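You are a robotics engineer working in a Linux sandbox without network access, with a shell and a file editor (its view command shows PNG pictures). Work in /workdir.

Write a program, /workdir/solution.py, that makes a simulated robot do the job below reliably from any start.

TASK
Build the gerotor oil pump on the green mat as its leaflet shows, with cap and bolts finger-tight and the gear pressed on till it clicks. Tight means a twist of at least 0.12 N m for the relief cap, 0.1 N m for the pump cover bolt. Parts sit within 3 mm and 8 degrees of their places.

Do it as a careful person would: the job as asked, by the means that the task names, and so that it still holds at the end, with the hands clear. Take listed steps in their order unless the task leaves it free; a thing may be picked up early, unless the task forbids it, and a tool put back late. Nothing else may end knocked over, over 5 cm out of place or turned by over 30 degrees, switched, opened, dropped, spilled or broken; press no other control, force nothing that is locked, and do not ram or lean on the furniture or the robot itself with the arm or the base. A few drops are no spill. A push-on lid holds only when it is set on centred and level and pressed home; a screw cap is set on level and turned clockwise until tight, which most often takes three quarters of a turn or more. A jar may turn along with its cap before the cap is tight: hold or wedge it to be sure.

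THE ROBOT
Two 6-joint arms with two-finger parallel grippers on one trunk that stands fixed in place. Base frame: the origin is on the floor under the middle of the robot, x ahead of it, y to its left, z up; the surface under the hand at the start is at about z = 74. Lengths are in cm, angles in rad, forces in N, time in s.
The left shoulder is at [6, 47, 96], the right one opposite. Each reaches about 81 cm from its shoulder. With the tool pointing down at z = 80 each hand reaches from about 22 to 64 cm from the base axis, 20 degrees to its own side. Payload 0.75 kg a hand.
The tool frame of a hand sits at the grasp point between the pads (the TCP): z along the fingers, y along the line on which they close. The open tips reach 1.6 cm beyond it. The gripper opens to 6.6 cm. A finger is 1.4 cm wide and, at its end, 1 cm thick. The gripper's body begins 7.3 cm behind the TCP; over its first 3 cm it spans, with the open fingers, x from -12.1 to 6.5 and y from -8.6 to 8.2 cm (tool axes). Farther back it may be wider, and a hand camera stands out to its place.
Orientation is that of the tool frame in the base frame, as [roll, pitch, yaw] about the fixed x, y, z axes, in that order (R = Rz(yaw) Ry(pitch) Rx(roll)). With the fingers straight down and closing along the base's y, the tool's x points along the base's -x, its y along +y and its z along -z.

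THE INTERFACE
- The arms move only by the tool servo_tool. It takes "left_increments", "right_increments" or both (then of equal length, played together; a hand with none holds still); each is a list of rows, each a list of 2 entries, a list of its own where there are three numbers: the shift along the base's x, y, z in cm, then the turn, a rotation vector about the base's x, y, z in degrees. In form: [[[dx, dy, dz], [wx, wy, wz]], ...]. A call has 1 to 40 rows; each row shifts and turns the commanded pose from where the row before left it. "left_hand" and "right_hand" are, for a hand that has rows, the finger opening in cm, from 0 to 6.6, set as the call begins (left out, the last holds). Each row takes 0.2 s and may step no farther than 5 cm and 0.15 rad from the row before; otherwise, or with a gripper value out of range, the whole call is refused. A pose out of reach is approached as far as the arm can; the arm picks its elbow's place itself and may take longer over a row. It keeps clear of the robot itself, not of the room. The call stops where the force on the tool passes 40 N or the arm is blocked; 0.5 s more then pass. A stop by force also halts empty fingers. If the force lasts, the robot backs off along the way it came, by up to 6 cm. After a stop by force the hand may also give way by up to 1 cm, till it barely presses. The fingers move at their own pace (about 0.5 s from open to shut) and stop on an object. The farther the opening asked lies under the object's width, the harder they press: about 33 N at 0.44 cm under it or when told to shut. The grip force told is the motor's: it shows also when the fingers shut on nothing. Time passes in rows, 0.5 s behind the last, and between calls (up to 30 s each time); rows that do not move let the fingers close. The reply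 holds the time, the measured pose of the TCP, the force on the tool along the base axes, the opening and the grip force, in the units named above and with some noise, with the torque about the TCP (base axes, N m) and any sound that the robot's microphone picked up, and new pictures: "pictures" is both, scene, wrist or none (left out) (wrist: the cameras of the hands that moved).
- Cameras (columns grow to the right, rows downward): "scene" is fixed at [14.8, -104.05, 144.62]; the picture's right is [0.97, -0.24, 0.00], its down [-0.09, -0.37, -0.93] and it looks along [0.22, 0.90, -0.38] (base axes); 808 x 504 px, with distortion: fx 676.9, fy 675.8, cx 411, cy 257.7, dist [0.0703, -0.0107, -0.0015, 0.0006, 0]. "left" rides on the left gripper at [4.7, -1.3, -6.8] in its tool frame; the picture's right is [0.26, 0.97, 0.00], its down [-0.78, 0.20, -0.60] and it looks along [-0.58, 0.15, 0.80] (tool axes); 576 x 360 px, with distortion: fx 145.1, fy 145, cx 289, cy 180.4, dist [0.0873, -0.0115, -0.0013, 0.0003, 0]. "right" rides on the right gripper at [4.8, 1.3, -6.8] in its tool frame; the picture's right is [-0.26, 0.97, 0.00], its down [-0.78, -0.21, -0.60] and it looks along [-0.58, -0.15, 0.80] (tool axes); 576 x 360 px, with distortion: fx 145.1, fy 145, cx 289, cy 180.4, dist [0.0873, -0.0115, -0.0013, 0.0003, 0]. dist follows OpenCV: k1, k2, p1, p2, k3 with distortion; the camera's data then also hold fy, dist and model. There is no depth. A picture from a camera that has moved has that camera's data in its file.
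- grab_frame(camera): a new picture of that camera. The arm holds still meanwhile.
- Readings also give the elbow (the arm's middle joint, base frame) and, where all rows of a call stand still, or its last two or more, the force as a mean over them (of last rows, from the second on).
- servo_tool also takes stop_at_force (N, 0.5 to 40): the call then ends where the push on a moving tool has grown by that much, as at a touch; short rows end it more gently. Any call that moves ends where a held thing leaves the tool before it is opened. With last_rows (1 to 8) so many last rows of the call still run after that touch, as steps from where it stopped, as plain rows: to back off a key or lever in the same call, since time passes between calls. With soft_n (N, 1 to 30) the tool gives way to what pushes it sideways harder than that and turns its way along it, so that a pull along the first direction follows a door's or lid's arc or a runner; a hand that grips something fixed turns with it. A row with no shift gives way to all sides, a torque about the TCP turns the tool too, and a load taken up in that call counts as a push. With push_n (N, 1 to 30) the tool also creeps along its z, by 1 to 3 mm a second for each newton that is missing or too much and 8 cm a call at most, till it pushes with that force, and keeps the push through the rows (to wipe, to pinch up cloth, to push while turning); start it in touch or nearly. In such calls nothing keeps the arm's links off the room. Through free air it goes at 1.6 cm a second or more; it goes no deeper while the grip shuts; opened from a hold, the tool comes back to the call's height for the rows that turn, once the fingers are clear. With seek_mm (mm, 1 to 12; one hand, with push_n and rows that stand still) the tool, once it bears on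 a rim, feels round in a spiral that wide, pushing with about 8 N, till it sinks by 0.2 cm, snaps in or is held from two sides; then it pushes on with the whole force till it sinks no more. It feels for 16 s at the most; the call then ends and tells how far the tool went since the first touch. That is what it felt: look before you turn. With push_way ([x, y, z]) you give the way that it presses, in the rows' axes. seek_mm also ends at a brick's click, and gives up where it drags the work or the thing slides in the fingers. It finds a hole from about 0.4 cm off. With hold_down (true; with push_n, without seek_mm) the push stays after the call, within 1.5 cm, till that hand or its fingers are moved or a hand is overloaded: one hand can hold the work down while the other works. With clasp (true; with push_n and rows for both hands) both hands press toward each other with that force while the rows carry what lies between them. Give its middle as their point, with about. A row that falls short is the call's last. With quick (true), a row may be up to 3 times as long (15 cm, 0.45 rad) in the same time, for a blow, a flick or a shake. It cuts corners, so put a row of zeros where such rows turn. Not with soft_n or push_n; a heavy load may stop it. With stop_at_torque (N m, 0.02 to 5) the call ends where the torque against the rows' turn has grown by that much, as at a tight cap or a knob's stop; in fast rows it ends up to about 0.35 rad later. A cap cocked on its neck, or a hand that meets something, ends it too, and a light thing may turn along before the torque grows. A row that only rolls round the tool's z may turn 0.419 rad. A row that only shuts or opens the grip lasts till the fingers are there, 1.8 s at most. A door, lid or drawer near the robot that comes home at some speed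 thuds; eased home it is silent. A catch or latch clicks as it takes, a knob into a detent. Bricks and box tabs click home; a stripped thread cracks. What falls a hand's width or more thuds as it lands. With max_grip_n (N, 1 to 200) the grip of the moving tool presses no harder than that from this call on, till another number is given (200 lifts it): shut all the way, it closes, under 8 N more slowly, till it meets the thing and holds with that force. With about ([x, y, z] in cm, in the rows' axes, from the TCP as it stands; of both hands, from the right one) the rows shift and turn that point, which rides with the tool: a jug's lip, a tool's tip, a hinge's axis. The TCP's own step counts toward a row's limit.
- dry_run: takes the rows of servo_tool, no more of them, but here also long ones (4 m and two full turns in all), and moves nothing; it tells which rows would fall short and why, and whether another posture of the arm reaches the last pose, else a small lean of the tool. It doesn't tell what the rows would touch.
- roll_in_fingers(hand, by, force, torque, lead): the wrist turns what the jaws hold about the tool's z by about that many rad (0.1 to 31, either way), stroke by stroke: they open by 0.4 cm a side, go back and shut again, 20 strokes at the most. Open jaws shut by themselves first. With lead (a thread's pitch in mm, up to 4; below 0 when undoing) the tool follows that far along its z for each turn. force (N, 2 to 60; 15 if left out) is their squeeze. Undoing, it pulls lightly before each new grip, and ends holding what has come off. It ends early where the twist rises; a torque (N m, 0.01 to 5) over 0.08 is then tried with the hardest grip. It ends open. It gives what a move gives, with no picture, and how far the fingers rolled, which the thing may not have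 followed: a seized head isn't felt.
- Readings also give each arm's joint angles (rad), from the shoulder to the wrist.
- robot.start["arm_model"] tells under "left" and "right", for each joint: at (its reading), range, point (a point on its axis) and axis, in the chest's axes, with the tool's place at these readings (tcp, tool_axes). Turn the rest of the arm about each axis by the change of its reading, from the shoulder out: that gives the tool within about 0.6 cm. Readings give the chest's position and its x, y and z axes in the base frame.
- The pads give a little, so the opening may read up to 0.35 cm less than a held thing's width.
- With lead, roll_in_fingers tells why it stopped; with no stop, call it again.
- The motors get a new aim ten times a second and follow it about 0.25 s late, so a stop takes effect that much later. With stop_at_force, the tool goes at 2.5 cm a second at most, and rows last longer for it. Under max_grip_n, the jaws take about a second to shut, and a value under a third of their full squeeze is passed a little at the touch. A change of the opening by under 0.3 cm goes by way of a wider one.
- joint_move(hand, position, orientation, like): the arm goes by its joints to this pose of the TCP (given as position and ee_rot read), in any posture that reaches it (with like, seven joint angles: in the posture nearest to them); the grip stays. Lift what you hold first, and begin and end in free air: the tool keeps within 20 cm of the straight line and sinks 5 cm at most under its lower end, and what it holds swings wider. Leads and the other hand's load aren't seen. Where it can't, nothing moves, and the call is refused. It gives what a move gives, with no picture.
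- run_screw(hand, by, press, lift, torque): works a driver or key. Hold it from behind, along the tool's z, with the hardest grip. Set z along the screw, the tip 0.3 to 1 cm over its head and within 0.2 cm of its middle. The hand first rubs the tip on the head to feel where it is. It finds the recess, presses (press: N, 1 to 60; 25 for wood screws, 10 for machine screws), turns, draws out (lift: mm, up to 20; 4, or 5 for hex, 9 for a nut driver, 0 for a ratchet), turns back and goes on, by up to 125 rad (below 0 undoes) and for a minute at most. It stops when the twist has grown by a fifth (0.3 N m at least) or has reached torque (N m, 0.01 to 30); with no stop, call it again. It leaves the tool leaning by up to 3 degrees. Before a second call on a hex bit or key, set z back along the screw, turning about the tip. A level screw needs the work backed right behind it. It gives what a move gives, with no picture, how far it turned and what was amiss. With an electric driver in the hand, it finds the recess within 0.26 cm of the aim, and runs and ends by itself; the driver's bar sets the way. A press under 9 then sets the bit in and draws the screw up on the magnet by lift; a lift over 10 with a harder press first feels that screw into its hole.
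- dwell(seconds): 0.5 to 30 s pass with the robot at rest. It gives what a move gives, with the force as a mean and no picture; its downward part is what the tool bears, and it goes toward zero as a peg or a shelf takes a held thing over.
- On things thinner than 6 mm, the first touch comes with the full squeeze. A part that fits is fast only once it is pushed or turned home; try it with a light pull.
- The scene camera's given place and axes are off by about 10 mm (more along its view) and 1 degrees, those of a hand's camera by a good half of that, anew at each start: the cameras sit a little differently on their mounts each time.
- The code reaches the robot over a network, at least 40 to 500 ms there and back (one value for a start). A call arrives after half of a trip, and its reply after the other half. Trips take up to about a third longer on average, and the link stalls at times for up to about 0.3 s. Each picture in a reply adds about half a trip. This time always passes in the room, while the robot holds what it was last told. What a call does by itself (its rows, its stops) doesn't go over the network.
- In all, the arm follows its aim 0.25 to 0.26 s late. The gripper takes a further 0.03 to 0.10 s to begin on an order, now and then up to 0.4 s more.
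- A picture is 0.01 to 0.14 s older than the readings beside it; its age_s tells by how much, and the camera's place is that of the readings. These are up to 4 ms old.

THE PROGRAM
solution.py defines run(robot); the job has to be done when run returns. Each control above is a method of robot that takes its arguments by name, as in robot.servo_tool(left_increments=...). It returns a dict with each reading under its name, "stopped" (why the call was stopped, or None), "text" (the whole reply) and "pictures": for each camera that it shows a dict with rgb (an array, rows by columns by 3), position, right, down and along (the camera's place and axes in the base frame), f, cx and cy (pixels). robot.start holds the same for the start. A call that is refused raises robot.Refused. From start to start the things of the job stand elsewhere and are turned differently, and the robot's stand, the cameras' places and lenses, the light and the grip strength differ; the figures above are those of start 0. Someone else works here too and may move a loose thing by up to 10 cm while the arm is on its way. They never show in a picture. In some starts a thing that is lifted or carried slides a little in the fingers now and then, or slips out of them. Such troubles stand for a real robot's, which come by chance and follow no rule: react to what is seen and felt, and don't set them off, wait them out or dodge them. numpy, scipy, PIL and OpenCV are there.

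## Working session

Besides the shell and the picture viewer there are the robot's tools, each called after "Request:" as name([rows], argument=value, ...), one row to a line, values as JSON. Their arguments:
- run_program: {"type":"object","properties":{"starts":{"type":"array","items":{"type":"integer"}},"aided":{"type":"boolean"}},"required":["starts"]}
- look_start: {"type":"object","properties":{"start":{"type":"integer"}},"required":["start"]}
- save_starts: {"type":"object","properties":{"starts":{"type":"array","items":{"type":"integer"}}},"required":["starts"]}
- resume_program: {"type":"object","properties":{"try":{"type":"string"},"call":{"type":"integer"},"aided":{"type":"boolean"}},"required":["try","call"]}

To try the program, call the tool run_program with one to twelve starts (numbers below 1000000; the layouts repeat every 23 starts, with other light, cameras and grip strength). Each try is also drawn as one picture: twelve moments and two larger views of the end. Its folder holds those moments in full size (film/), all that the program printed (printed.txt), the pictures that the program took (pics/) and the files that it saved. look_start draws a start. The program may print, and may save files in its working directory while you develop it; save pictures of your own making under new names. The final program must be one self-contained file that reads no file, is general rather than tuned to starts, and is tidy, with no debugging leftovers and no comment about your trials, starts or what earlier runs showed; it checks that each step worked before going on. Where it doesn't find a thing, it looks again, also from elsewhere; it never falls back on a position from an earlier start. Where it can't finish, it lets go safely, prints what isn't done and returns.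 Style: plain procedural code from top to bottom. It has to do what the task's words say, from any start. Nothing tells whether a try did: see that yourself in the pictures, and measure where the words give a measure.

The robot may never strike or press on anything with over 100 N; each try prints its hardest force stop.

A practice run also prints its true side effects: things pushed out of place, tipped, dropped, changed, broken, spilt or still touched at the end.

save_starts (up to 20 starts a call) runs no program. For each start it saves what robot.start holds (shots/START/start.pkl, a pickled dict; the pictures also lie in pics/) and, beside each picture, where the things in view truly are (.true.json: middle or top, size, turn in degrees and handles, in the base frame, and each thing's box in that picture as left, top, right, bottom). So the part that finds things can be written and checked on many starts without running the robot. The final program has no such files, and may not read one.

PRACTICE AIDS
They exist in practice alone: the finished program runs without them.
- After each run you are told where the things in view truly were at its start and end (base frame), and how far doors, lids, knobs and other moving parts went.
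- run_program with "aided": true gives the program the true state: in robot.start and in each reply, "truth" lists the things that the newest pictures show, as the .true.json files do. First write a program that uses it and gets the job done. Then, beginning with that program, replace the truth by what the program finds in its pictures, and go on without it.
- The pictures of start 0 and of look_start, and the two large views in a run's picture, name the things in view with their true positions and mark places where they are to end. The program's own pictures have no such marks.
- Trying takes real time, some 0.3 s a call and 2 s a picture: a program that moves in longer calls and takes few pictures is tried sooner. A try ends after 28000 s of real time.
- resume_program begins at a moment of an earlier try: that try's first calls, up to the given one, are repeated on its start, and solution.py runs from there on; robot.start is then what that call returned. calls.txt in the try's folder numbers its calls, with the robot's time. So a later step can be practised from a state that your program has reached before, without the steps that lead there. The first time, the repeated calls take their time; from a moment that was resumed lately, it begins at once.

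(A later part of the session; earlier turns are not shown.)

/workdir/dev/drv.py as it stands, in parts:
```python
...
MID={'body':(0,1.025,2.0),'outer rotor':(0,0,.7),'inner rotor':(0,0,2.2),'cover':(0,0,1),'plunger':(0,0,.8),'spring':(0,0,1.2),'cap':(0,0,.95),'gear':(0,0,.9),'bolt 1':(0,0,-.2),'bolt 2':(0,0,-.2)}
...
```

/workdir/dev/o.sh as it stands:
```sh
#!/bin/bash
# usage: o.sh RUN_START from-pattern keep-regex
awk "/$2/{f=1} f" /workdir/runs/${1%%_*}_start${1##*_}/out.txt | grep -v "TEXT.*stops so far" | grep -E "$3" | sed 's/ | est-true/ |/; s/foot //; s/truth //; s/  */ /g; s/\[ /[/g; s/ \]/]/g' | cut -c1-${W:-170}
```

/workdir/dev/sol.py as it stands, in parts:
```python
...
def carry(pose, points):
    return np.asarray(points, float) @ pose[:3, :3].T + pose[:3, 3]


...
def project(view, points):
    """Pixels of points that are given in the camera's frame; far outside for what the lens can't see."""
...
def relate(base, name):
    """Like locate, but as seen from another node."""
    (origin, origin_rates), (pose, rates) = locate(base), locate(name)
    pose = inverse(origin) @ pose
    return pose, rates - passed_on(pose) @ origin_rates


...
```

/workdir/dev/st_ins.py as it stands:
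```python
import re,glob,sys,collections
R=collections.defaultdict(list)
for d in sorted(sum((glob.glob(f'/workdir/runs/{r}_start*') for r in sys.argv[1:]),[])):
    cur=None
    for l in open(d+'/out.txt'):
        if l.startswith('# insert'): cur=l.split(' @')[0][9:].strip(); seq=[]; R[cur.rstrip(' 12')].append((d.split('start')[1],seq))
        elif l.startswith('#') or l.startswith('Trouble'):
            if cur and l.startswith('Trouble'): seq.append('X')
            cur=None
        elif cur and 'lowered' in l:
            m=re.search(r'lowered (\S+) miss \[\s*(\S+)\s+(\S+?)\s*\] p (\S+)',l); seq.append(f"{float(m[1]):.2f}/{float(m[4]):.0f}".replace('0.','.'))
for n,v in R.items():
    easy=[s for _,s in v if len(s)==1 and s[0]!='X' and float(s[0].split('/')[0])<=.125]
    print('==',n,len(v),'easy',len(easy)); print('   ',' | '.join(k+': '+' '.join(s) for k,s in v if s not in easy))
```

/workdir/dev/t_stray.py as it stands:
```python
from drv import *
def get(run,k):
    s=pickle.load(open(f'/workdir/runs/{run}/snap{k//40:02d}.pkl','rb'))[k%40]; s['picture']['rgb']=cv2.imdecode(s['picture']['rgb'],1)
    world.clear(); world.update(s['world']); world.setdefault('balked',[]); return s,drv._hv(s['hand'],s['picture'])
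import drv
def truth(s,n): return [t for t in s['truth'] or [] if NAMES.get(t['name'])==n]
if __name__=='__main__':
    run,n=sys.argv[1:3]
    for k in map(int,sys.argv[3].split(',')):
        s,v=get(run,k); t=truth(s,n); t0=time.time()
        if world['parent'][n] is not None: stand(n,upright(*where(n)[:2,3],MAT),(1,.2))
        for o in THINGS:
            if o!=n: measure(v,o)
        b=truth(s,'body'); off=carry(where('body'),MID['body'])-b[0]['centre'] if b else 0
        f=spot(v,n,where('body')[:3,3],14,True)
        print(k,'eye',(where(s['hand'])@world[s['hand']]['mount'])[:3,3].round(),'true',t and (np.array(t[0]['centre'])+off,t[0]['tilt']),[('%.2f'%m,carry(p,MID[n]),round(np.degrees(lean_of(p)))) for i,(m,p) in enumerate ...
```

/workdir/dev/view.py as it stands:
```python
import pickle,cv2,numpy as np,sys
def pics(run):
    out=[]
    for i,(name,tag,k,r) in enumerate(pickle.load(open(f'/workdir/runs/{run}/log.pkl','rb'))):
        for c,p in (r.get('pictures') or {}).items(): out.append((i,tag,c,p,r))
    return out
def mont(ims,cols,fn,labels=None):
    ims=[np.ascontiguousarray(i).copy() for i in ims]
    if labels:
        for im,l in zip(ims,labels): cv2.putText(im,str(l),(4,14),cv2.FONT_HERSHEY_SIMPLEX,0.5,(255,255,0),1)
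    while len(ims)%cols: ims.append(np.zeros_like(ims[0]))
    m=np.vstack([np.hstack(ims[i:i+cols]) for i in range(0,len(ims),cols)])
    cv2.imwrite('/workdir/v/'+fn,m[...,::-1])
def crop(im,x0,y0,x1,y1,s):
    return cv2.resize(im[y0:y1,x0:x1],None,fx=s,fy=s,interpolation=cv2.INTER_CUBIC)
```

Request:
run_program(starts=[943,945,947,948,952,954,957,958,960,963,964,965], aided=true)

```text
start 943: the program ran to its end; ended at 1866 s after 1141 calls; force stops 0; side effects: none; picture: runs/031_start943/film.png
truly, at the start (base frame, cm): pump body middle [50.9, -5.9, 76.0], turned 86.0 degrees; outer rotor middle [65.4, -5.3, 74.7], turned 160.0 degrees; inner rotor with shaft middle [37.5, 15.1, 78.2], turned -65.0 degrees; pump cover middle [62.2, 15.4, 75.0], turned -110.0 degrees; brass relief plunger middle [58.8, -18.2, 74.8], turned 1.0 degrees; red relief spring middle [37.5, -4.4, 76.1], turned -90.0 degrees; pump cover bolt middle [37.5, 7.1, 75.8], turned -90.0 degrees; pump cover bolt middle [37.5, 1.6, 75.8], turned -90.0 degrees; relief cap middle [44.1, -16.2, 74.9], turned 18.0 degrees; drive gear middle [46.4, 9.9, 74.9], turned -49.0 degrees; fuel injector middle [42.8, -27.2, 78.3], turned -90.0 degrees; fuel injector middle [42.8, -32.2, 78.3], turned -90.0 degrees; injector grommet middle [36.0, -26.7, 74.7], turned -90.0 degrees; injector grommet middle [36.0, -31.7, 74.7], turned -90.0 degrees; fuel injector middle [42.8, -37.2, 78.3], turned -90.0 degrees; injector grommet middle [36.0, -36.7, 74.7], turned -90.0 degrees
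truly, at the end (base frame, cm): pump body middle [47.1, 15.8, 76.0], turned 47.0 degrees; inner rotor with shaft middle [47.8, 15.1, 77.6], turned -95.0 degrees; pump cover middle [47.8, 15.0, 77.8], turned -133.0 degrees; pump cover bolt middle [44.5, 11.5, 77.3], turned -156.0 degrees; pump cover bolt middle [51.2, 18.7, 77.3], turned -32.0 degrees; relief cap middle [43.6, 19.0, 78.2], turned -141.0 degrees; drive gear middle [47.8, 15.1, 79.8], turned -2.0 degrees; fuel injector middle [42.8, -32.2, 78.3], turned -90.0 degrees; fuel injector middle [42.8, -37.2, 78.3], turned -90.0 degrees; injector grommet middle [36.0, -31.7, 74.7], turned -90.0 degrees; injector grommet middle [36.0, -36.7, 74.7], turned -90.0 degrees; fuel injector middle [42.8, -27.2, 78.3], turned -90.0 degrees; injector grommet middle [36.0, -26.7, 74.7], turned -90.0 degrees; fuel injector middle [42.8, -42.2, 78.3], turned -90.0 degrees; injector grommet middle [36.0, -41.7, 74.7], turned -90.0 degrees; rail spacer middle [36.0, -47.2, 76.0], turned -90.0 degrees

start 945: the program ran to its end; ended at 1689 s after 1096 calls; force stops 0; side effects: none; picture: runs/031_start945/film.png
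truly, at the start (base frame, cm): pump body middle [42.2, -2.8, 76.0], turned 175.0 degrees; outer rotor middle [50.7, 9.5, 74.7], turned -153.0 degrees; inner rotor with shaft middle [32.5, 15.1, 78.2], turned -65.0 degrees; pump cover middle [62.2, 13.5, 75.0], turned 102.0 degrees; brass relief plunger middle [52.3, 0.2, 74.8], turned -43.0 degrees; red relief spring middle [32.5, -4.5, 76.1], turned -90.0 degrees; pump cover bolt middle [32.5, 7.0, 75.8], turned -90.0 degrees; pump cover bolt middle [32.5, 1.5, 75.8], turned -90.0 degrees; relief cap middle [27.3, -8.9, 74.9], turned 59.0 degrees; drive gear middle [55.3, -13.4, 74.9], turned 33.0 degrees; fuel injector middle [37.8, -27.2, 78.3], turned -90.0 degrees; injector grommet middle [31.0, -26.8, 74.7], turned -90.0 degrees; fuel injector middle [37.8, -32.2, 78.3], turned -90.0 degrees; injector grommet middle [31.0, -31.8, 74.7], turned -90.0 degrees; fuel injector middle [37.8, -37.2, 78.3], turned -90.0 degrees; injector grommet middle [31.0, -36.8, 74.7], turned -90.0 degrees
truly, at the end (base frame, cm): pump body middle [41.6, 14.0, 76.0], turned 65.0 degrees; inner rotor with shaft middle [42.5, 13.6, 77.6], turned -59.0 degrees; pump cover middle [42.5, 13.6, 77.8], turned 65.0 degrees; pump cover bolt middle [40.4, 9.2, 77.3], turned -157.0 degrees; pump cover bolt middle [44.5, 18.1, 77.3], turned -38.0 degrees; relief cap middle [37.2, 16.1, 78.2], turned -65.0 degrees; drive gear middle [42.5, 13.6, 79.8], turned 105.0 degrees; fuel injector middle [37.8, -32.2, 78.3], turned -90.0 degrees; fuel injector middle [37.8, -37.2, 78.3], turned -90.0 degrees; fuel injector middle [37.8, -27.2, 78.3], turned -90.0 degrees; fuel injector middle [37.8, -42.2, 78.3], turned -90.0 degrees; injector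 grommet middle [31.0, -31.8, 74.7], turned -90.0 degrees; injector grommet middle [31.0, -36.8, 74.7], turned -90.0 degrees; injector grommet middle [31.0, -26.8, 74.7], turned -90.0 degrees; injector grommet middle [31.0, -41.8, 74.7], turned -90.0 degrees; rail spacer middle [31.0, -47.3, 76.0], turned -90.0 degrees

start 947: the program ran to its end; ended at 1751 s after 1129 calls; force stops 0; side effects: none; picture: runs/031_start947/film.png
truly, at the start (base frame, cm): pump body middle [51.5, -14.1, 76.0], turned 50.0 degrees; outer rotor middle [44.6, 2.9, 74.7], turned 19.0 degrees; inner rotor with shaft middle [37.5, 5.1, 78.2], turned -65.0 degrees; pump cover middle [56.0, 3.2, 75.0], turned 65.0 degrees; brass relief plunger middle [32.9, 0.4, 74.8], turned -18.0 degrees; red relief spring middle [37.5, -14.5, 76.1], turned -90.0 degrees; pump cover bolt middle [37.5, -3.0, 75.8], turned -90.0 degrees; pump cover bolt middle [37.5, -8.5, 75.8], turned -90.0 degrees; relief cap middle [64.0, -16.4, 74.9], turned -99.0 degrees; drive gear middle [55.3, -30.2, 74.9], turned 48.0 degrees; fuel injector middle [42.8, -37.2, 78.3], turned -90.0 degrees; injector grommet middle [36.0, -36.8, 74.7], turned -90.0 degrees; fuel injector middle [42.8, -42.2, 78.3], turned -90.0 degrees; injector grommet middle [36.0, -41.8, 74.7], turned -90.0 degrees; fuel injector middle [42.8, -47.2, 78.3], turned -90.0 degrees; injector grommet middle [36.0, -46.8, 74.7], turned -90.0 degrees
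truly, at the end (base frame, cm): pump body middle [44.4, -22.9, 76.0], turned 7.0 degrees; pump cover middle [44.5, -24.0, 77.8], turned 7.0 degrees; pump cover bolt middle [39.6, -24.5, 77.3], turned -20.0 degrees; pump cover bolt middle [49.4, -23.3, 77.3], turned -154.0 degrees; relief cap middle [43.8, -18.2, 78.2], turned -91.0 degrees; drive gear middle [44.5, -23.9, 79.8], turned 143.0 degrees; fuel injector middle [42.8, -37.2, 78.3], turned -90.0 degrees; injector grommet middle [36.0, -36.8, 74.7], turned -90.0 degrees; injector grommet middle [36.0, -41.8, 74.7], turned -90.0 degrees; fuel injector middle [42.8, -42.2, 78.3], turned -90.0 degrees; injector grommet middle [36.0, -46.8, 74.7], turned -90.0 degrees; fuel injector middle [42.8, -47.2, 78.3], turned -90.0 degrees; injector grommet middle [36.0, -51.8, 74.7], turned -90.0 degrees; fuel injector middle [42.8, -52.2, 78.3], turned -90.0 degrees; rail spacer middle [36.0, -57.3, 76.0], turned -90.0 degrees; brass pressure sensor middle [43.5, -57.6, 77.8], turned -90.0 degrees

start 948: the program ran to its end; ended at 1608 s after 1082 calls; force stops 0; side effects: none; picture: runs/031_start948/film.png
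truly, at the start (base frame, cm): pump body middle [46.7, -17.3, 76.0], turned 105.0 degrees; outer rotor middle [46.1, 12.1, 74.7], turned -124.0 degrees; inner rotor with shaft middle [37.5, 15.1, 78.2], turned -65.0 degrees; pump cover middle [58.0, 2.1, 75.0], turned -119.0 degrees; brass relief plunger middle [61.0, -14.5, 74.8], turned -8.0 degrees; red relief spring middle [37.5, -4.5, 76.1], turned -90.0 degrees; pump cover bolt middle [37.5, 7.0, 75.8], turned -90.0 degrees; pump cover bolt middle [37.5, 1.5, 75.8], turned -90.0 degrees; relief cap middle [48.1, -0.6, 74.9], turned 57.0 degrees; drive gear middle [32.8, -5.5, 74.9], turned -177.0 degrees; fuel injector middle [42.8, -27.2, 78.3], turned -90.0 degrees; fuel injector middle [42.8, -32.2, 78.3], turned -90.0 degrees; injector grommet middle [36.0, -26.8, 74.7], turned -90.0 degrees; injector grommet middle [36.0, -31.8, 74.7], turned -90.0 degrees; fuel injector middle [42.8, -37.2, 78.3], turned -90.0 degrees; injector grommet middle [36.0, -36.8, 74.7], turned -90.0 degrees
truly, at the end (base frame, cm): pump body middle [45.3, -17.3, 76.0], turned 100.0 degrees; outer rotor middle [46.3, -16.9, 76.1], turned -92.0 degrees; pump cover middle [46.3, -17.1, 77.8], turned -80.0 degrees; pump cover bolt middle [47.2, -22.0, 77.3], turned 105.0 degrees; pump cover bolt middle [45.4, -12.3, 77.3], turned -102.0 degrees; relief cap middle [40.6, -18.2, 78.2], turned -166.0 degrees; drive gear middle [46.3, -17.1, 79.8], turned -147.0 degrees; fuel injector middle [42.8, -32.2, 78.3], turned -90.0 degrees; injector grommet middle [36.0, -31.8, 74.7], turned -90.0 degrees; injector grommet middle [36.0, -36.8, 74.7], turned -90.0 degrees; fuel injector middle [42.8, -37.2, 78.3], turned -90.0 degrees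; fuel injector middle [42.8, -27.2, 78.3], turned -90.0 degrees; injector grommet middle [36.0, -26.8, 74.7], turned -90.0 degrees; injector grommet middle [36.0, -41.8, 74.7], turned -90.0 degrees; fuel injector middle [42.8, -42.2, 78.3], turned -90.0 degrees; rail spacer middle [36.0, -47.3, 76.0], turned -90.0 degrees

start 952: the program ran to its end; ended at 2096 s after 1222 calls; force stops 0; side effects: none; picture: runs/031_start952/film.png
truly, at the start (base frame, cm): pump body middle [60.2, -24.0, 76.0], turned -155.0 degrees; outer rotor middle [62.8, -3.0, 74.7], turned -127.0 degrees; inner rotor with shaft middle [32.5, 0.1, 78.2], turned -65.0 degrees; pump cover middle [44.6, -19.4, 75.0], turned -88.0 degrees; brass relief plunger middle [38.4, -4.5, 74.8], turned -84.0 degrees; red relief spring middle [32.5, -19.5, 76.1], turned -90.0 degrees; pump cover bolt middle [32.5, -8.0, 75.8], turned -90.0 degrees; pump cover bolt middle [32.5, -13.5, 75.8], turned -90.0 degrees; relief cap middle [61.0, -10.6, 74.9], turned 24.0 degrees; drive gear middle [29.7, -31.8, 74.9], turned -16.0 degrees; fuel injector middle [37.8, -42.2, 78.3], turned -90.0 degrees; fuel injector middle [37.8, -47.2, 78.3], turned -90.0 degrees; injector grommet middle [31.0, -41.8, 74.7], turned -90.0 degrees; injector grommet middle [31.0, -46.8, 74.7], turned -90.0 degrees; fuel injector middle [37.8, -52.2, 78.3], turned -90.0 degrees; injector grommet middle [31.0, -51.8, 74.7], turned -90.0 degrees
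truly, at the end (base frame, cm): pump body middle [52.4, -28.4, 76.0], turned 78.0 degrees; outer rotor middle [53.4, -28.3, 76.1], turned 161.0 degrees; inner rotor with shaft middle [53.4, -28.6, 77.6], turned -94.0 degrees; pump cover middle [53.4, -28.6, 77.8], turned -101.0 degrees; brass relief plunger middle [47.7, -27.3, 75.4], turned 13.0 degrees; pump cover bolt middle [52.4, -33.4, 77.3], turned 108.0 degrees; pump cover bolt middle [54.4, -23.8, 77.3], turned -128.0 degrees; relief cap middle [47.7, -27.3, 78.2], turned -85.0 degrees; drive gear middle [53.4, -28.6, 79.8], turned -60.0 degrees; fuel injector middle [37.8, -42.2, 78.3], turned -90.0 degrees; injector grommet middle [31.0, -41.8, 74.7], turned -90.0 degrees; fuel injector middle [37.8, -47.2, 78.3], turned -90.0 degrees; injector grommet middle [31.0, -46.8, 74.7], turned -90.0 degrees; fuel injector middle [37.8, -52.2, 78.3], turned -90.0 degrees; injector grommet middle [31.0, -51.8, 74.7], turned -90.0 degrees; fuel injector middle [37.8, -57.2, 78.3], turned -90.0 degrees

start 954: the program ran to its end; ended at 1549 s after 995 calls; force stops 0; side effects: none; picture: runs/031_start954/film.png
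truly, at the start (base frame, cm): pump body middle [59.9, -9.9, 76.0], turned 95.0 degrees; outer rotor middle [46.8, -3.9, 74.7], turned 20.0 degrees; inner rotor with shaft middle [37.5, 5.1, 78.2], turned -65.0 degrees; pump cover middle [62.6, 5.6, 75.0], turned -72.0 degrees; brass relief plunger middle [34.8, -25.7, 74.8], turned -115.0 degrees; red relief spring middle [37.5, -14.5, 76.1], turned -90.0 degrees; pump cover bolt middle [37.5, -3.0, 75.8], turned -90.0 degrees; pump cover bolt middle [37.5, -8.5, 75.8], turned -90.0 degrees; relief cap middle [45.4, -18.4, 74.9], turned 153.0 degrees; drive gear middle [50.3, -24.7, 74.9], turned -101.0 degrees; fuel injector middle [42.8, -37.2, 78.3], turned -90.0 degrees; fuel injector middle [42.8, -42.2, 78.3], turned -90.0 degrees; injector grommet middle [36.0, -36.8, 74.7], turned -90.0 degrees; fuel injector middle [42.8, -47.2, 78.3], turned -90.0 degrees; injector grommet middle [36.0, -41.8, 74.7], turned -90.0 degrees; injector grommet middle [36.0, -46.8, 74.7], turned -90.0 degrees
truly, at the end (base frame, cm): pump body middle [49.4, -24.4, 76.0], turned 81.0 degrees; outer rotor middle [50.5, -24.3, 76.1], turned -19.0 degrees; inner rotor with shaft middle [50.3, -24.6, 77.6], turned -132.0 degrees; pump cover middle [50.4, -24.6, 77.8], turned -98.0 degrees; pump cover bolt middle [49.7, -29.4, 77.3], turned 97.0 degrees; pump cover bolt middle [51.1, -19.7, 77.3], turned -139.0 degrees; relief cap middle [44.7, -23.7, 78.2], turned 158.0 degrees; drive gear middle [50.3, -24.6, 79.8], turned -93.0 degrees; fuel injector middle [42.8, -37.2, 78.3], turned -90.0 degrees; injector grommet middle [36.0, -36.8, 74.7], turned -90.0 degrees; injector grommet middle [36.0, -41.8, 74.7], turned -90.0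 degrees; fuel injector middle [42.8, -42.2, 78.3], turned -90.0 degrees; injector grommet middle [36.0, -46.8, 74.7], turned -90.0 degrees; fuel injector middle [42.8, -47.2, 78.3], turned -90.0 degrees; injector grommet middle [36.0, -51.8, 74.7], turned -90.0 degrees; fuel injector middle [42.8, -52.2, 78.3], turned -90.0 degrees

start 957: the program ran to its end; ended at 1551 s after 1295 calls; force stops 0; side effects: none; picture: runs/031_start957/film.png
truly, at the start (base frame, cm): pump body middle [51.2, 8.3, 76.0], turned -63.0 degrees; outer rotor middle [36.7, 17.4, 74.7], turned 114.0 degrees; inner rotor with shaft middle [30.0, 8.9, 78.2], turned -20.0 degrees; pump cover middle [45.0, 24.0, 75.0], turned -40.0 degrees; brass relief plunger middle [61.4, 15.4, 74.8], turned 137.0 degrees; red relief spring middle [43.8, -4.9, 76.1], turned -45.0 degrees; pump cover bolt middle [35.7, 3.2, 75.8], turned -45.0 degrees; pump cover bolt middle [39.6, -0.7, 75.8], turned -45.0 degrees; relief cap middle [58.9, -8.1, 74.9], turned 150.0 degrees; drive gear middle [59.6, 24.0, 74.9], turned 178.0 degrees; oil pump leaflet middle [73.0, 30.2, 95.3], turned -44.0 degrees
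truly, at the end (base frame, cm): pump body middle [47.0, 11.0, 76.0], turned 45.0 degrees; outer rotor middle [47.8, 10.5, 76.1], turned 117.0 degrees; inner rotor with shaft middle [47.7, 10.3, 77.6], turned -46.0 degrees; pump cover middle [45.0, 24.0, 75.0], turned -40.0 degrees; red relief spring middle [43.6, 14.3, 77.4], turned -37.0 degrees; pump cover bolt middle [35.7, 3.2, 75.8], turned -45.0 degrees; pump cover bolt middle [39.6, -0.7, 75.8], turned -45.0 degrees; relief cap middle [35.6, 16.9, 74.9], turned -16.0 degrees; drive gear middle [59.6, 24.0, 74.9], turned 178.0 degrees

start 958: the program ran to its end; ended at 1634 s after 1105 calls; force stops 0; side effects: none; picture: runs/031_start958/film.png
truly, at the start (base frame, cm): pump body middle [57.2, 7.9, 76.0], turned -38.0 degrees; outer rotor middle [42.1, 11.8, 74.7], turned 27.0 degrees; inner rotor with shaft middle [30.0, 8.9, 78.2], turned -20.0 degrees; pump cover middle [45.9, 25.3, 75.0], turned -154.0 degrees; brass relief plunger middle [54.6, -2.4, 74.8], turned 103.0 degrees; red relief spring middle [43.8, -4.9, 76.1], turned -45.0 degrees; pump cover bolt middle [35.7, 3.2, 75.8], turned -45.0 degrees; pump cover bolt middle [39.6, -0.7, 75.8], turned -45.0 degrees; relief cap middle [59.6, 22.0, 74.9], turned 2.0 degrees; drive gear middle [48.6, 0.5, 74.9], turned -53.0 degrees; fuel injector middle [63.6, -17.3, 78.3], turned -45.0 degrees; oil pump leaflet middle [72.4, 30.2, 95.3], turned -46.0 degrees; injector grommet middle [58.5, -21.7, 74.7], turned -45.0 degrees; fuel injector middle [67.2, -20.9, 78.3], turned -45.0 degrees; injector grommet middle [62.0, -25.3, 74.7], turned -45.0 degrees
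truly, at the end (base frame, cm): pump body middle [39.6, 14.2, 76.0], turned 37.0 degrees; inner rotor with shaft middle [40.2, 13.4, 77.6], turned -56.0 degrees; pump cover middle [40.2, 13.4, 77.8], turned -144.0 degrees; pump cover bolt middle [36.3, 10.5, 77.3], turned -109.0 degrees; pump cover bolt middle [44.1, 16.4, 77.3], turned 20.0 degrees; relief cap middle [36.7, 18.1, 78.2], turned 38.0 degrees; drive gear middle [40.2, 13.4, 79.8], turned -44.0 degrees

start 960: the program ran to its end; ended at 1726 s after 1031 calls; force stops 1, the hardest at 40 N; side effects: none; picture: runs/031_start960/film.png
truly, at the start (base frame, cm): pump body middle [65.6, -15.5, 76.0], turned 127.0 degrees; outer rotor middle [45.4, 7.6, 74.7], turned -49.0 degrees; inner rotor with shaft middle [37.5, 5.1, 78.2], turned -65.0 degrees; pump cover middle [58.3, -1.0, 75.0], turned -1.0 degrees; brass relief plunger middle [53.0, -8.9, 74.8], turned 136.0 degrees; red relief spring middle [37.5, -14.5, 76.1], turned -90.0 degrees; pump cover bolt middle [37.5, -3.0, 75.8], turned -90.0 degrees; pump cover bolt middle [37.5, -8.5, 75.8], turned -90.0 degrees; relief cap middle [42.6, -19.4, 74.9], turned -27.0 degrees; drive gear middle [47.7, -4.6, 74.9], turned -8.0 degrees; fuel injector middle [42.8, -37.2, 78.3], turned -90.0 degrees; fuel injector middle [42.8, -42.2, 78.3], turned -90.0 degrees; injector grommet middle [36.0, -36.8, 74.7], turned -90.0 degrees; injector grommet middle [36.0, -41.8, 74.7], turned -90.0 degrees; fuel injector middle [42.8, -47.2, 78.3], turned -90.0 degrees; injector grommet middle [36.0, -46.8, 74.7], turned -90.0 degrees
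truly, at the end (base frame, cm): pump body middle [47.8, -25.0, 76.0], turned 100.0 degrees; outer rotor middle [48.7, -24.5, 76.1], turned 145.0 degrees; inner rotor with shaft middle [48.7, -24.8, 77.6], turned -115.0 degrees; pump cover middle [48.8, -24.8, 77.8], turned -80.0 degrees; brass relief plunger middle [43.1, -25.9, 75.4], turned 81.0 degrees; red relief spring middle [43.1, -25.9, 77.4], turned 98.0 degrees; pump cover bolt middle [49.6, -29.7, 77.3], turned 131.0 degrees; pump cover bolt middle [47.9, -20.0, 77.3], turned -121.0 degrees; relief cap middle [43.1, -25.8, 78.2], turned -20.0 degrees; drive gear middle [48.7, -24.8, 79.8], turned -35.0 degrees; fuel injector middle [42.8, -37.2, 78.3], turned -90.0 degrees; injector grommet middle [36.0, -36.8, 74.7], turned -90.0 degrees; fuel injector middle [42.8, -42.2, 78.3], turned -90.0 degrees; injector grommet middle [36.0, -41.8, 74.7], turned -90.0 degrees; injector grommet middle [36.0, -46.8, 74.7], turned -90.0 degrees; fuel injector middle [42.8, -47.2, 78.3], turned -90.0 degrees

start 963: the program ran to its end; ended at 1432 s after 920 calls; force stops 0; side effects: none; picture: runs/031_start963/film.png
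truly, at the start (base frame, cm): pump body middle [54.3, -13.9, 76.0], turned 102.0 degrees; outer rotor middle [41.8, 10.9, 74.7], turned 22.0 degrees; inner rotor with shaft middle [32.5, 15.1, 78.2], turned -65.0 degrees; pump cover middle [63.2, 12.7, 75.0], turned 91.0 degrees; brass relief plunger middle [51.5, 5.3, 74.8], turned -56.0 degrees; red relief spring middle [32.5, -4.5, 76.1], turned -90.0 degrees; pump cover bolt middle [32.5, 7.0, 75.8], turned -90.0 degrees; pump cover bolt middle [32.5, 1.5, 75.8], turned -90.0 degrees; relief cap middle [51.1, 11.8, 74.9], turned 122.0 degrees; drive gear middle [26.8, 4.2, 74.9], turned -109.0 degrees; fuel injector middle [37.8, -27.2, 78.3], turned -90.0 degrees; fuel injector middle [37.8, -32.2, 78.3], turned -90.0 degrees; injector grommet middle [31.0, -26.8, 74.7], turned -90.0 degrees; fuel injector middle [37.8, -37.2, 78.3], turned -90.0 degrees; injector grommet middle [31.0, -31.8, 74.7], turned -90.0 degrees; fuel injector middle [37.8, -42.2, 78.3], turned -90.0 degrees
truly, at the end (base frame, cm): pump body middle [42.7, 11.8, 76.0], turned -156.0 degrees; inner rotor with shaft middle [42.3, 12.7, 77.6], turned -19.0 degrees; pump cover middle [42.3, 12.7, 77.8], turned 24.0 degrees; pump cover bolt middle [46.8, 14.7, 77.3], turned -79.0 degrees; pump cover bolt middle [37.8, 10.8, 77.3], turned -177.0 degrees; relief cap middle [44.6, 7.4, 78.2], turned 78.0 degrees; drive gear middle [42.3, 12.7, 79.8], turned -136.0 degrees; fuel injector middle [37.8, -32.2, 78.3], turned -90.0 degrees; fuel injector middle [37.8, -37.2, 78.3], turned -90.0 degrees; fuel injector middle [37.8, -27.2, 78.3], turned -90.0 degrees; fuel injector middle [37.8, -42.2, 78.3], turned -90.0 degrees; injector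 grommet middle [31.0, -31.8, 74.7], turned -90.0 degrees; injector grommet middle [31.0, -36.8, 74.7], turned -90.0 degrees; injector grommet middle [31.0, -26.8, 74.7], turned -90.0 degrees; injector grommet middle [31.0, -41.8, 74.7], turned -90.0 degrees; rail spacer middle [31.0, -47.3, 76.0], turned -90.0 degrees

start 964: the program ran to its end; ended at 1792 s after 1259 calls; force stops 0; side effects: none; picture: runs/031_start964/film.png
truly, at the start (base frame, cm): pump body middle [55.2, -1.0, 76.0], turned 168.0 degrees; outer rotor middle [45.0, 16.5, 74.7], turned 179.0 degrees; inner rotor with shaft middle [37.5, 15.1, 78.2], turned -65.0 degrees; pump cover middle [63.5, 18.4, 75.0], turned 139.0 degrees; brass relief plunger middle [50.1, 13.2, 74.8], turned -7.0 degrees; red relief spring middle [37.5, -4.4, 76.1], turned -90.0 degrees; pump cover bolt middle [37.5, 7.1, 75.8], turned -90.0 degrees; pump cover bolt middle [37.5, 1.6, 75.8], turned -90.0 degrees; relief cap middle [45.5, -18.6, 74.9], turned -61.0 degrees; drive gear middle [64.5, -18.4, 74.9], turned -72.0 degrees; fuel injector middle [42.8, -27.2, 78.3], turned -90.0 degrees; injector grommet middle [36.0, -26.7, 74.7], turned -90.0 degrees; fuel injector middle [42.8, -32.2, 78.3], turned -90.0 degrees; injector grommet middle [36.0, -31.7, 74.7], turned -90.0 degrees; fuel injector middle [42.8, -37.2, 78.3], turned -90.0 degrees; injector grommet middle [36.0, -36.7, 74.7], turned -90.0 degrees
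truly, at the end (base frame, cm): pump body middle [46.1, 15.9, 76.0], turned 59.0 degrees; inner rotor with shaft middle [46.9, 15.4, 77.6], turned -19.0 degrees; pump cover middle [47.0, 15.4, 77.8], turned 59.0 degrees; pump cover bolt middle [44.4, 11.2, 77.3], turned -145.0 degrees; pump cover bolt middle [49.5, 19.5, 77.3], turned -44.0 degrees; relief cap middle [42.0, 18.4, 78.2], turned -146.0 degrees; drive gear middle [46.9, 15.4, 79.8], turned 36.0 degrees; injector grommet middle [36.0, -36.7, 74.7], turned -90.0 degrees; injector grommet middle [36.0, -31.7, 74.7], turned -90.0 degrees; fuel injector middle [42.8, -32.2, 78.3], turned -90.0 degrees; fuel injector middle [42.8, -37.2, 78.3], turned -90.0 degrees; injector grommet middle [36.0, -41.7, 74.7], turned -90.0 degrees; injector grommet middle [36.0, -26.7, 74.7], turned -90.0 degrees; fuel injector middle [42.8, -27.2, 78.3], turned -90.0 degrees; fuel injector middle [42.8, -42.2, 78.3], turned -90.0 degrees; rail spacer middle [36.0, -47.2, 76.0], turned -90.0 degrees

start 965: the program ran to its end; ended at 1826 s after 1157 calls; force stops 0; side effects: none; picture: runs/031_start965/film.png
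truly, at the start (base frame, cm): pump body middle [50.8, 2.2, 76.0], turned -96.0 degrees; outer rotor middle [46.1, 13.7, 74.7], turned 83.0 degrees; inner rotor with shaft middle [37.5, 15.1, 78.2], turned -65.0 degrees; pump cover middle [67.7, 12.3, 75.0], turned 48.0 degrees; brass relief plunger middle [46.8, -7.2, 74.8], turned 19.0 degrees; red relief spring middle [37.5, -4.5, 76.1], turned -90.0 degrees; pump cover bolt middle [37.5, 7.0, 75.8], turned -90.0 degrees; pump cover bolt middle [37.5, 1.5, 75.8], turned -90.0 degrees; relief cap middle [51.1, -13.6, 74.9], turned 34.0 degrees; drive gear middle [44.6, -15.5, 74.9], turned 63.0 degrees; fuel injector middle [42.8, -27.2, 78.3], turned -90.0 degrees; injector grommet middle [36.0, -26.8, 74.7], turned -90.0 degrees; fuel injector middle [42.8, -32.2, 78.3], turned -90.0 degrees; injector grommet middle [36.0, -31.8, 74.7], turned -90.0 degrees; fuel injector middle [42.8, -37.2, 78.3], turned -90.0 degrees; injector grommet middle [36.0, -36.8, 74.7], turned -90.0 degrees
truly, at the end (base frame, cm): pump body middle [39.3, -13.8, 76.0], turned -39.0 degrees; outer rotor middle [38.9, -14.7, 76.1], turned 93.0 degrees; inner rotor with shaft middle [38.6, -14.6, 77.6], turned -146.0 degrees; pump cover middle [38.7, -14.6, 77.8], turned -39.0 degrees; pump cover bolt middle [34.8, -11.6, 77.3], turned -141.0 degrees; pump cover bolt middle [42.5, -17.7, 77.3], turned 178.0 degrees; relief cap middle [42.3, -10.1, 78.2], turned -50.0 degrees; drive gear middle [38.6, -14.6, 79.8], turned 17.0 degrees; fuel injector middle [42.8, -32.2, 78.3], turned -90.0 degrees; injector grommet middle [36.0, -31.8, 74.7], turned -90.0 degrees; fuel injector middle [42.8, -37.2, 78.3], turned -90.0 degrees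; injector grommet middle [36.0, -36.8, 74.7], turned -90.0 degrees; fuel injector middle [42.8, -27.2, 78.3], turned -90.0 degrees; injector grommet middle [36.0, -26.8, 74.7], turned -90.0 degrees; injector grommet middle [36.0, -41.8, 74.7], turned -90.0 degrees; fuel injector middle [42.8, -42.2, 78.3], turned -90.0 degrees
```

```bash
cd /workdir; for d in runs/031_start*; do echo "== ${d##*start}: $(grep -E "^Trouble|built|Not done|Traceback|STOP.*40 N" $d/out.txt | cut -c1-90 | tr '\n' '|' | cut -c1-700)"; done; python3 dev/st_ins.py 031
```

```text
== 943: The pump is built. @1141|
== 945: Trouble: the outer rotor slipped out of the fingers @149|Trouble: the gear is not where it was @966|The pump is built. @1096|
== 947: Trouble: the outer rotor slipped out of the fingers @147|Trouble: the cap did not go in @489|The pump is built. @1129|
== 948: Trouble: the outer rotor is not where it was @92|The pump is built. @1082|
== 952: Trouble: the cap slipped out of the fingers @397|Trouble: the gear was not seen to sit well in the fingers @1142|The pump is built. @1222|
== 954: The pump is built. @995|
== 957: Trouble: the cap slipped out of the fingers @290|Trouble: the cap did not go in @404|Trouble: the cap did not go in @537|Trouble: the cap did not go in @665|Trouble: the cap did not go in @775|Trouble: the cap did not go in @902|Trouble: the cap did not go in @1039|Trouble: the cap did not go in @1162|Trouble: the cap did not go in @1273|Not done: fitting the cap, fitting the cover, fitting the bolt 1, fitting the bolt 2, fitt|
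== 958: The pump is built. @1105|
== 960:    STOP 57 stopped in row 5 (right hand): the force on the tool passed its limit at 40 N (|Trouble: the right arm was stopped: stopped in row 5 (right hand): the force on the tool p|The pump is built. @1031|
== 963: The pump is built. @920|
== 964: Trouble: the outer rotor slipped out of the fingers @196|Trouble: the outer rotor slipped out of the fingers @246|Trouble: the cover slipped out of the fingers @691|The pump is built. @1259|
== 965: Trouble: the gear slipped out of the fingers @59|Trouble: the cover slipped out of the fingers @585|The pump is built. @1157|
== outer rotor 13 easy 12
    947: X
== inner rotor 12 easy 11
    964: 1.33/6 .05/-0
== plunger 12 easy 12
    
== spring 12 easy 10
    958: .80/6 .01/-0 | 965: 1.02/7 .05/-0
== cap 21 easy 8
    947: .29/5 .27/5 .27/4 .30/4 .30/5 .27/5 X | 948: .35/6 .05/4 | 952: X | 954: .27/4 .08/0 | 957: .64/6 .67/6 .62/5 .70/6 .65/5 .67/4 X | 957: .70/6 .66/5 .72/7 .73/6 .71/7 .71/6 X | 957: .73/4 .75/4 .72/4 .79/4 .76/4 .74/5 X | 957: .77/5 .71/6 .75/6 .75/5 .74/7 .72/8 X | 957: .74/5 .73/6 .75/6 .69/7 .71/6 .69/6 X | 957: .77/7 .79/6 .75/7 .74/7 .71/6 .73/7 X | 957: .88/5 .79/6 .83/4 .77/7 .74/6 .75/4 X | 957: .71/7 .70/6 .74/4 .72/7 .72/5 .71/7 X | 960: .34/4 .29/4 .32/4 .30/4 .02/2
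== cover 12 easy 2
    943: .14/4 | 945: .16/4 | 947: .13/4 | 948: .18/5 | 952: .15/5 | 954: .26/4 | 960: .18/4 | 963: .18/5 | 964: X | 965: .19/4
== bolt 22 easy 18
    948: .66/5 .08/0 | 958: .54/5 .80/5 .10/1 | 964: .66/5 .03/1 | 965: .79/4 .11/1
== gear 12 easy 11
    952: 
```

```bash
cd /workdir; W=170 dev/o.sh 031_957 "fit cap" "^#|Trouble|spot|^ *truth cap|lost" | head -44; ls runs/031_start957/film
```

```text
# fit cap @263
# inspect cap @263
 spot cap 0.86[58.9 -7.7 74.]t0
 cap [58.9, -8.1, 74.9] yaw 150.0 tilt 0 [74.0, 75.9] | [-0.05 0.4 0.05] yaw -179.8 lean 0.0 
# pick right cap [-0.6 0. 2.6]t33 @270
 cap [58.8, -8.4, 78.5] yaw 150.0 tilt 0 [77.6, 79.5] | [0.01 0.34 0.07] yaw -179.5 lean 0.4 
 cap [58.8, -8.4, 78.5] yaw 150.0 tilt 0 [77.6, 79.5] | [0.01 0.34 0.07] yaw -179.5 lean 0.4 
# put right cap [33.7 16. 74.]t0 @286
Trouble: the cap slipped out of the fingers @290
 lost at [46.02 6.51 81.28] body [47.46 10.83] t 401.7
# back_off @290
# regain cap @294
 cap [46.3, -0.5, 74.9] yaw 33.0 tilt 180 [74.0, 75.9] | [-0.42 6.86 0.05] yaw -19.9 lean 0.0 
# regain spring @298
# check_home spring 0.20 @302
# inspect cap @303
 spot cap 0.65[46.3 -0. 74.]t0
 spot cap 0.84[46.2 -0.2 74.]t0 0.68[47. -0.7 75.1]t90
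 cap [46.3, -0.5, 74.9] yaw 33.0 tilt 180 [74.0, 75.9] | [-0.14 0.23 0.05] yaw -0.3 lean 0.0 
# fit cap @311
# inspect cap @311
 spot cap 0.78[46.1 -0.3 74.]t0 0.63[46.8 -0.9 75.1]t90
 cap [46.3, -0.5, 74.9] yaw 33.0 tilt 180 [74.0, 75.9] | [-0.16 0.24 0.05] yaw -1.1 lean 0.0 
# pick left cap [0.1 0.1 2.7]t14 @315
 cap [46.2, -0.8, 78.5] yaw 33.0 tilt 180 [77.5, 79.4] | [-0.19 0.3 0.] yaw 0.7 lean 0.3 
 cap [46.2, -0.8, 78.5] yaw 33.0 tilt 180 [77.5, 79.4] | [-0.19 0.3 0.] yaw 0.7 lean 0.3 
# insert cap @335
 cap [43.6, 14.6, 81.6] yaw 55.0 tilt 180 [80.7, 82.6] | [-0.28 0.31 -0.01] yaw 1.4 lean 0.2 
 cap [43.4, 14.5, 79.8] yaw 53.0 tilt 178 [78.8, 80.8] | [-0.3 0.38 -0.05] yaw 2.0 lean 0.7 
 cap [43.4, 14.6, 80.0] yaw 54.0 tilt 179 [79.0, 80.9] | [-0.23 0.33 -0.09] yaw 1.7 lean 0.4 
 cap [43.9, 14.4, 80.1] yaw 54.0 tilt 179 [79.1, 81.0] | [-0.25 0.38 -0.1] yaw 1.3 lean 0.1 
 cap [43.1, 14.7, 80.0] yaw 54.0 tilt 178 [79.0, 81.0] | [-0.22 0.29 -0.06] yaw 1.0 lean 0.6 
 cap [43.6, 14.5, 80.0] yaw 54.0 tilt 177 [79.0, 81.0] | [-0.17 0.32 -0.03] yaw 1.4 lean 0.3 
 cap [43.5, 14.2, 80.0] yaw 54.0 tilt 180 [79.0, 80.9] | [-0.22 0.37 -0.07] yaw 1.1 lean 0.2 
Trouble: the cap did not go in @404
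# back_off @404
# set_down left cap @408
# put left cap [35.1 17.4 74.]t0 @408
 cap [35.3, 17.2, 76.7] yaw -16.0 tilt 179 [75.7, 77.7] | [-0.43 0.21 -0.1] yaw 0.7 lean 0.5 
 cap [35.5, 17.1, 74.9] yaw -16.0 tilt 180 [74.0, 75.9] | [-0.32 0.4 0.05] yaw 1.5 lean 0.0 
# regain cap @425
 cap [35.5, 17.1, 74.9] yaw -16.0 tilt 180 [74.0, 75.9] | [-0.32 0.4 0.05] yaw 1.5 lean 0.0 
# regain spring @429
# check_home spring 0.20 @432
00_0s.png
01_54s.png
02_108s.png
03_155s.png
04_239s.png
05_366s.png
06_559s.png
07_726s.png
08_894s.png
09_1046s.png
10_1286s.png
11_1551s.png
```

```bash
cd /workdir/dev; export OMP_NUM_THREADS=1 OPENBLAS_NUM_THREADS=1; cat > t_crop.py <<'EOF'
"""crops round a part: t_crop.py name run:pic,pic run:pic ..."""
from t_stray import *
from view import mont
n=sys.argv[1]; ims=[]; labs=[]
for a in sys.argv[2:]:
    run,ks=a.split(':'); run=run.replace('_','_start')
    for k in map(int,ks.split(',')):
        s,v=get(run,k); world.update(s.get('after',{})); c=project(v,carry(v['back']@relate(v['hand'],n)[0],np.array(MID[n],float)))
        h=float(__import__('os').environ.get('H',30)); sc=110/h; M=np.array([[sc,0,-(c[0]-h)*sc],[0,sc,-(c[1]-h)*sc]])
        ims.append(cv2.warpAffine(s['picture']['rgb'],M,(220,220),flags=cv2.INTER_CUBIC)); t=truth(s,n); labs.append(f"{a.split(':')[0][4:]}/{k} t{t[0]['tilt'] if t else '?'}")
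mont(ims,min(5,len(ims)),'a.png',labs)
EOF
for s in 957 952 947; do grep -E -A1 "^# inspect cap" ../runs/031_start$s/out.txt | grep pic | awk '{printf $2","}'; echo; done; grep -E -A1 "^# inspect cap" ../runs/030_start939/out.txt | grep pic | awk '{printf $2","}'; cat ../src/s2_shape.py
```

```text
57,66,68,94,122,151,176,205,233,260,
16,74,83,85,93,101,
71,79,105,
101,109,111,# ---------------------------------------------------------------- shapes made of upright prisms

CELL = 0.025


def ring(radius, at=(0, 0), count=None):
    """An outline round a point; the radius is a number or a function of the angle."""
    count = count or (120 if callable(radius) else int(max(24, 30 * radius)))
    angle = np.arange(count) * 2 * np.pi / count
    radius = radius(angle) if callable(radius) else radius
    return np.c_[radius * np.cos(angle), radius * np.sin(angle)] + at


def polygon(corners, spacing=0.15):
    corners = np.asarray(corners, float)
    return np.vstack([np.linspace(a, b, max(2, int(length(b - a) / spacing)), endpoint=False)
                      for a, b in zip(corners, np.roll(corners, -1, 0))])


def box(x0, x1, y0, y1, spacing=0.2):
    return polygon([(x0, y0), (x1, y0), (x1, y1), (x0, y1)], spacing)


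def hexagon(flats):
    return polygon(ring(flats / np.sqrt(3), count=6), 0.1)


def filled(shape, points, layer="solid"):
    low, high = shape[layer]
    cell = np.rint((points[..., :2] - shape["corner"]) / CELL).astype(int)
    column = np.clip(cell[..., 0], 0, low.shape[1] - 1)
    row = np.clip(cell[..., 1], 0, low.shape[0] - 1)
    return (points[..., 2] > low[row, column]) & (points[..., 2] < high[row, column])


def make_shape(prisms):
    """Prisms are (outline, foot, top, kind). Kinds: solid, hole, and blank for a solid whose edges are not used."""
    outlines = np.vstack([prism[0] for prism in prisms])
    corner = outlines.min(0) - 0.2
    size = np.ceil((outlines.max(0) + 0.2 - corner) / CELL).astype(int)[::-1]
    low, high = np.full(size, 99, np.float32), np.full(size, -99, np.float32)
    for outline, foot, top, kind in prisms:
        inside = np.zeros(size, np.uint8)
        cv2.fillPoly(inside, [np.rint((outline - corner) / CELL * 16).astype(np.int32)], 1, shift=4)
        inside = inside > 0
        if kind == "hole":
            high[inside] = np.minimum(high[inside], foot)
        else:
            low[inside], high[inside] = np.minimum(low[inside], foot), np.maximum(high[inside], top)
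    kernel = np.ones((3, 3), np.uint8)
    shape = {"corner": corner, "solid": (low, high), "walls": [],
             "core": (cv2.dilate(low, kernel) + 0.02, cv2.erode(high, kernel) - 0.02),
             "bounds": np.array([[*corner, low.min()], [*(outlines.max(0) + 0.2), high.max()]])}
    edges = []
    for number, (outline, foot, top, kind) in enumerate(prisms):
        if kind == "blank":
            continue
        along = np.c_[np.roll(outline, -1, 0) - outline, np.zeros(len(outline))]
        middle = np.c_[outline, np.zeros(len(outline))] + along / 2
        along /= np.linalg.norm(along, axis=1, keepdims=True)
        outward = np.cross(along, UP) * (-1 if kind == "hole" else 1)
        shape["walls"].append((outline, outward, foot, top, number))
        for level, height in enumerate((foot, top)):
            points = middle + UP * height
            count = sum(filled(shape, points + 0.06 * (a * outward + b * UP)).astype(int)
                        for a in (-1, 1) for b in (-1, 1))
            label = np.full(len(points), 3 * number + level)
            edges.append(np.c_[points, along, label, np.where(count == 1, 1.0, 0.25)][count % 2 == 1])
    blanks = [np.insert(prism[0], 2, height, axis=1) for prism in prisms if prism[3] == "blank" for height in prism[1:3]]
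    shape["edges"], shape["rims"] = np.vstack(edges), np.vstack([edge[:, :3] for edge in edges] + blanks)
    grid = np.meshgrid(*(np.arange(a + 0.05, b, 0.16) for a, b in shape["bounds"].T))
    grid = np.stack(grid, -1).reshape(-1, 3)
    shape["bulk"] = grid[filled(shape, grid)]
    return shape


def hidden_by(shape, points, eye):
    """Which points the shape hides from the eye; all in the shape's own frame."""
    ray = eye - points
    reach = np.linalg.norm(ray, axis=1, keepdims=True)
    ray = ray / reach + 1e-9
    near, far = (shape["bounds"][0] - points) / ray, (shape["bounds"][1] - points) / ray
    first = np.maximum(np.minimum(near, far).max(1), 0.08)
    last = np.minimum(np.maximum(near, far).min(1), reach[:, 0])
    hidden = np.zeros(len(points), bool)
    cross = last > first
    if cross.any():
        steps = first[cross, None] + (last - first)[cross, None] * np.linspace(0, 1, 45) ** 1.5
        hidden[cross] = filled(shape, points[cross, None] + ray[cross, None] * steps[..., None], "core").any(1)
    return hidden


def edges_seen(shape, eye):
    """Rows of point, direction, label and weight for the edges that an eye in the shape's frame sees."""
    edges = [shape["edges"]]
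    for outline, outward, foot, top, number in shape["walls"]:
        facing = ((eye[:2] - (outline + np.roll(outline, -1, 0)) / 2) * outward[:, :2]).sum(1) > 0
        before = np.roll(outward, 1, 0)
        contour = facing != np.roll(facing, 1)
        crease = facing & ((outward * before).sum(1) < 0.7)
        heights = np.arange(foot + 0.1, top - 0.05, 0.12)
        for index in np.flatnonzero(contour | crease):
            points = np.c_[np.tile(outline[index], (len(heights), 1)), heights]
            out = outward[index] + before[index]
            out *= 0.06 / max(length(out), 1e-6)
            points = points[filled(shape, points - out) & ~filled(shape, points + out)]
            rest = [0, 0, 1, 3 * number + 2, 1.0 if contour[index] else 0.25]
            edges.append(np.c_[points, np.tile(rest, (len(points), 1))])
    edges = np.vstack(edges)
    return edges[~hidden_by(shape, edges[:, :3], eye)]



def visible_edges(members, screens, eye):
    """The edges that an eye sees of a group of shapes, with other shapes in the way. Each shape comes with its pose."""
    found = []
    for number, (shape, pose) in enumerate(members):
        edges = edges_seen(shape, carry(inverse(pose), eye))
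        edges = np.c_[carry(pose, edges[:, :3]), edges[:, 3:6] @ pose[:3, :3].T, edges[:, 6] + 100 * number, edges[:, 7]]
        for screen, place in members[:number] + members[number + 1:] + screens:
            back = inverse(place)
            edges = edges[~hidden_by(screen, carry(back, edges[:, :3]), carry(back, eye))]
        found.append(edges)
    return np.vstack(found)
```

```bash
cd /workdir/dev; export OMP_NUM_THREADS=1 OPENBLAS_NUM_THREADS=1; H=26 python3 t_crop.py cap 031_957:57,66,67,68,94,122,69,70,71 031_952:16,74,75,83,84,85,93 031_947:71,79,105 030_939:101,102,109,110,111; for s in 952 947; do W=120 ./o.sh 031_$s "fit cap" "^#|Trouble|spot" | head -28 | tr '\n' ';'; echo; done
```

```text
# fit cap @372;# inspect cap @372; spot cap 0.88[44.3 -7.6 74.]t0;# pick right cap [0.1 0.2 2.6]t0 @376;# insert cap @393;Trouble: the cap slipped out of the fingers @397;# back_off @397;# regain cap @401;# regain spring @405;# check_home spring 0.20 @408;# inspect cap @409; spot cap 0.65[46.9 -14.5 75.1]t90; spot cap 0.81[46.8 -14.3 75.1]t90 0.65[47. -13.4 74.]t0;# fit cap @417;# inspect cap @417; spot cap 0.78[46.8 -14.3 75.1]t90;# pick right cap [-1.2 0.7 1.5]t90 @421;# put right cap [42.1 -5.7 75.1]t90 @438;# inspect cap @453; spot cap 0.73[43.3 -7.2 75.1]t90;# pick right cap [-0.8 0.5 2.4]t50 @456;# put right cap [46. -5.7 74.]t0 @472;# inspect cap @495; spot cap 0.85[46.3 -6.3 74.]t0;# pick right cap [0.2 0. 2.6]t0 @500;# insert cap @518;# check_home cap @533;# screw_in cap @534;
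# fit cap @346;# inspect cap @346; spot cap 0.84[64. -16.6 74.]t0;# pick right cap [-0.3 0. 2.7]t21 @350;# put right cap [57. -20.2 74.]t0 @368;# inspect cap @386; spot cap 0.92[57.2 -20.2 74.]t0;# pick right cap [0.2 0. 2.6]t0 @389;# insert cap @413;Trouble: the cap did not go in @489;# back_off @489;# set_down right cap @493;# put right cap [47.1 -8.9 74.]t0 @493;# regain cap @508;# regain spring @512;# check_home spring 0.20 @515;# fit cap @516;# inspect cap @516; spot cap 0.90[47. -8.8 74.]t0;# pick right cap [0.2 0. 2.6]t0 @520;# insert cap @539;# check_home cap @553;# screw_in cap @554;# tighten right @618;# check_home cap @632;# fit cover @633;# inspect cover @633; spot cover 0.80[55.9 3.1 74.]t0;
```

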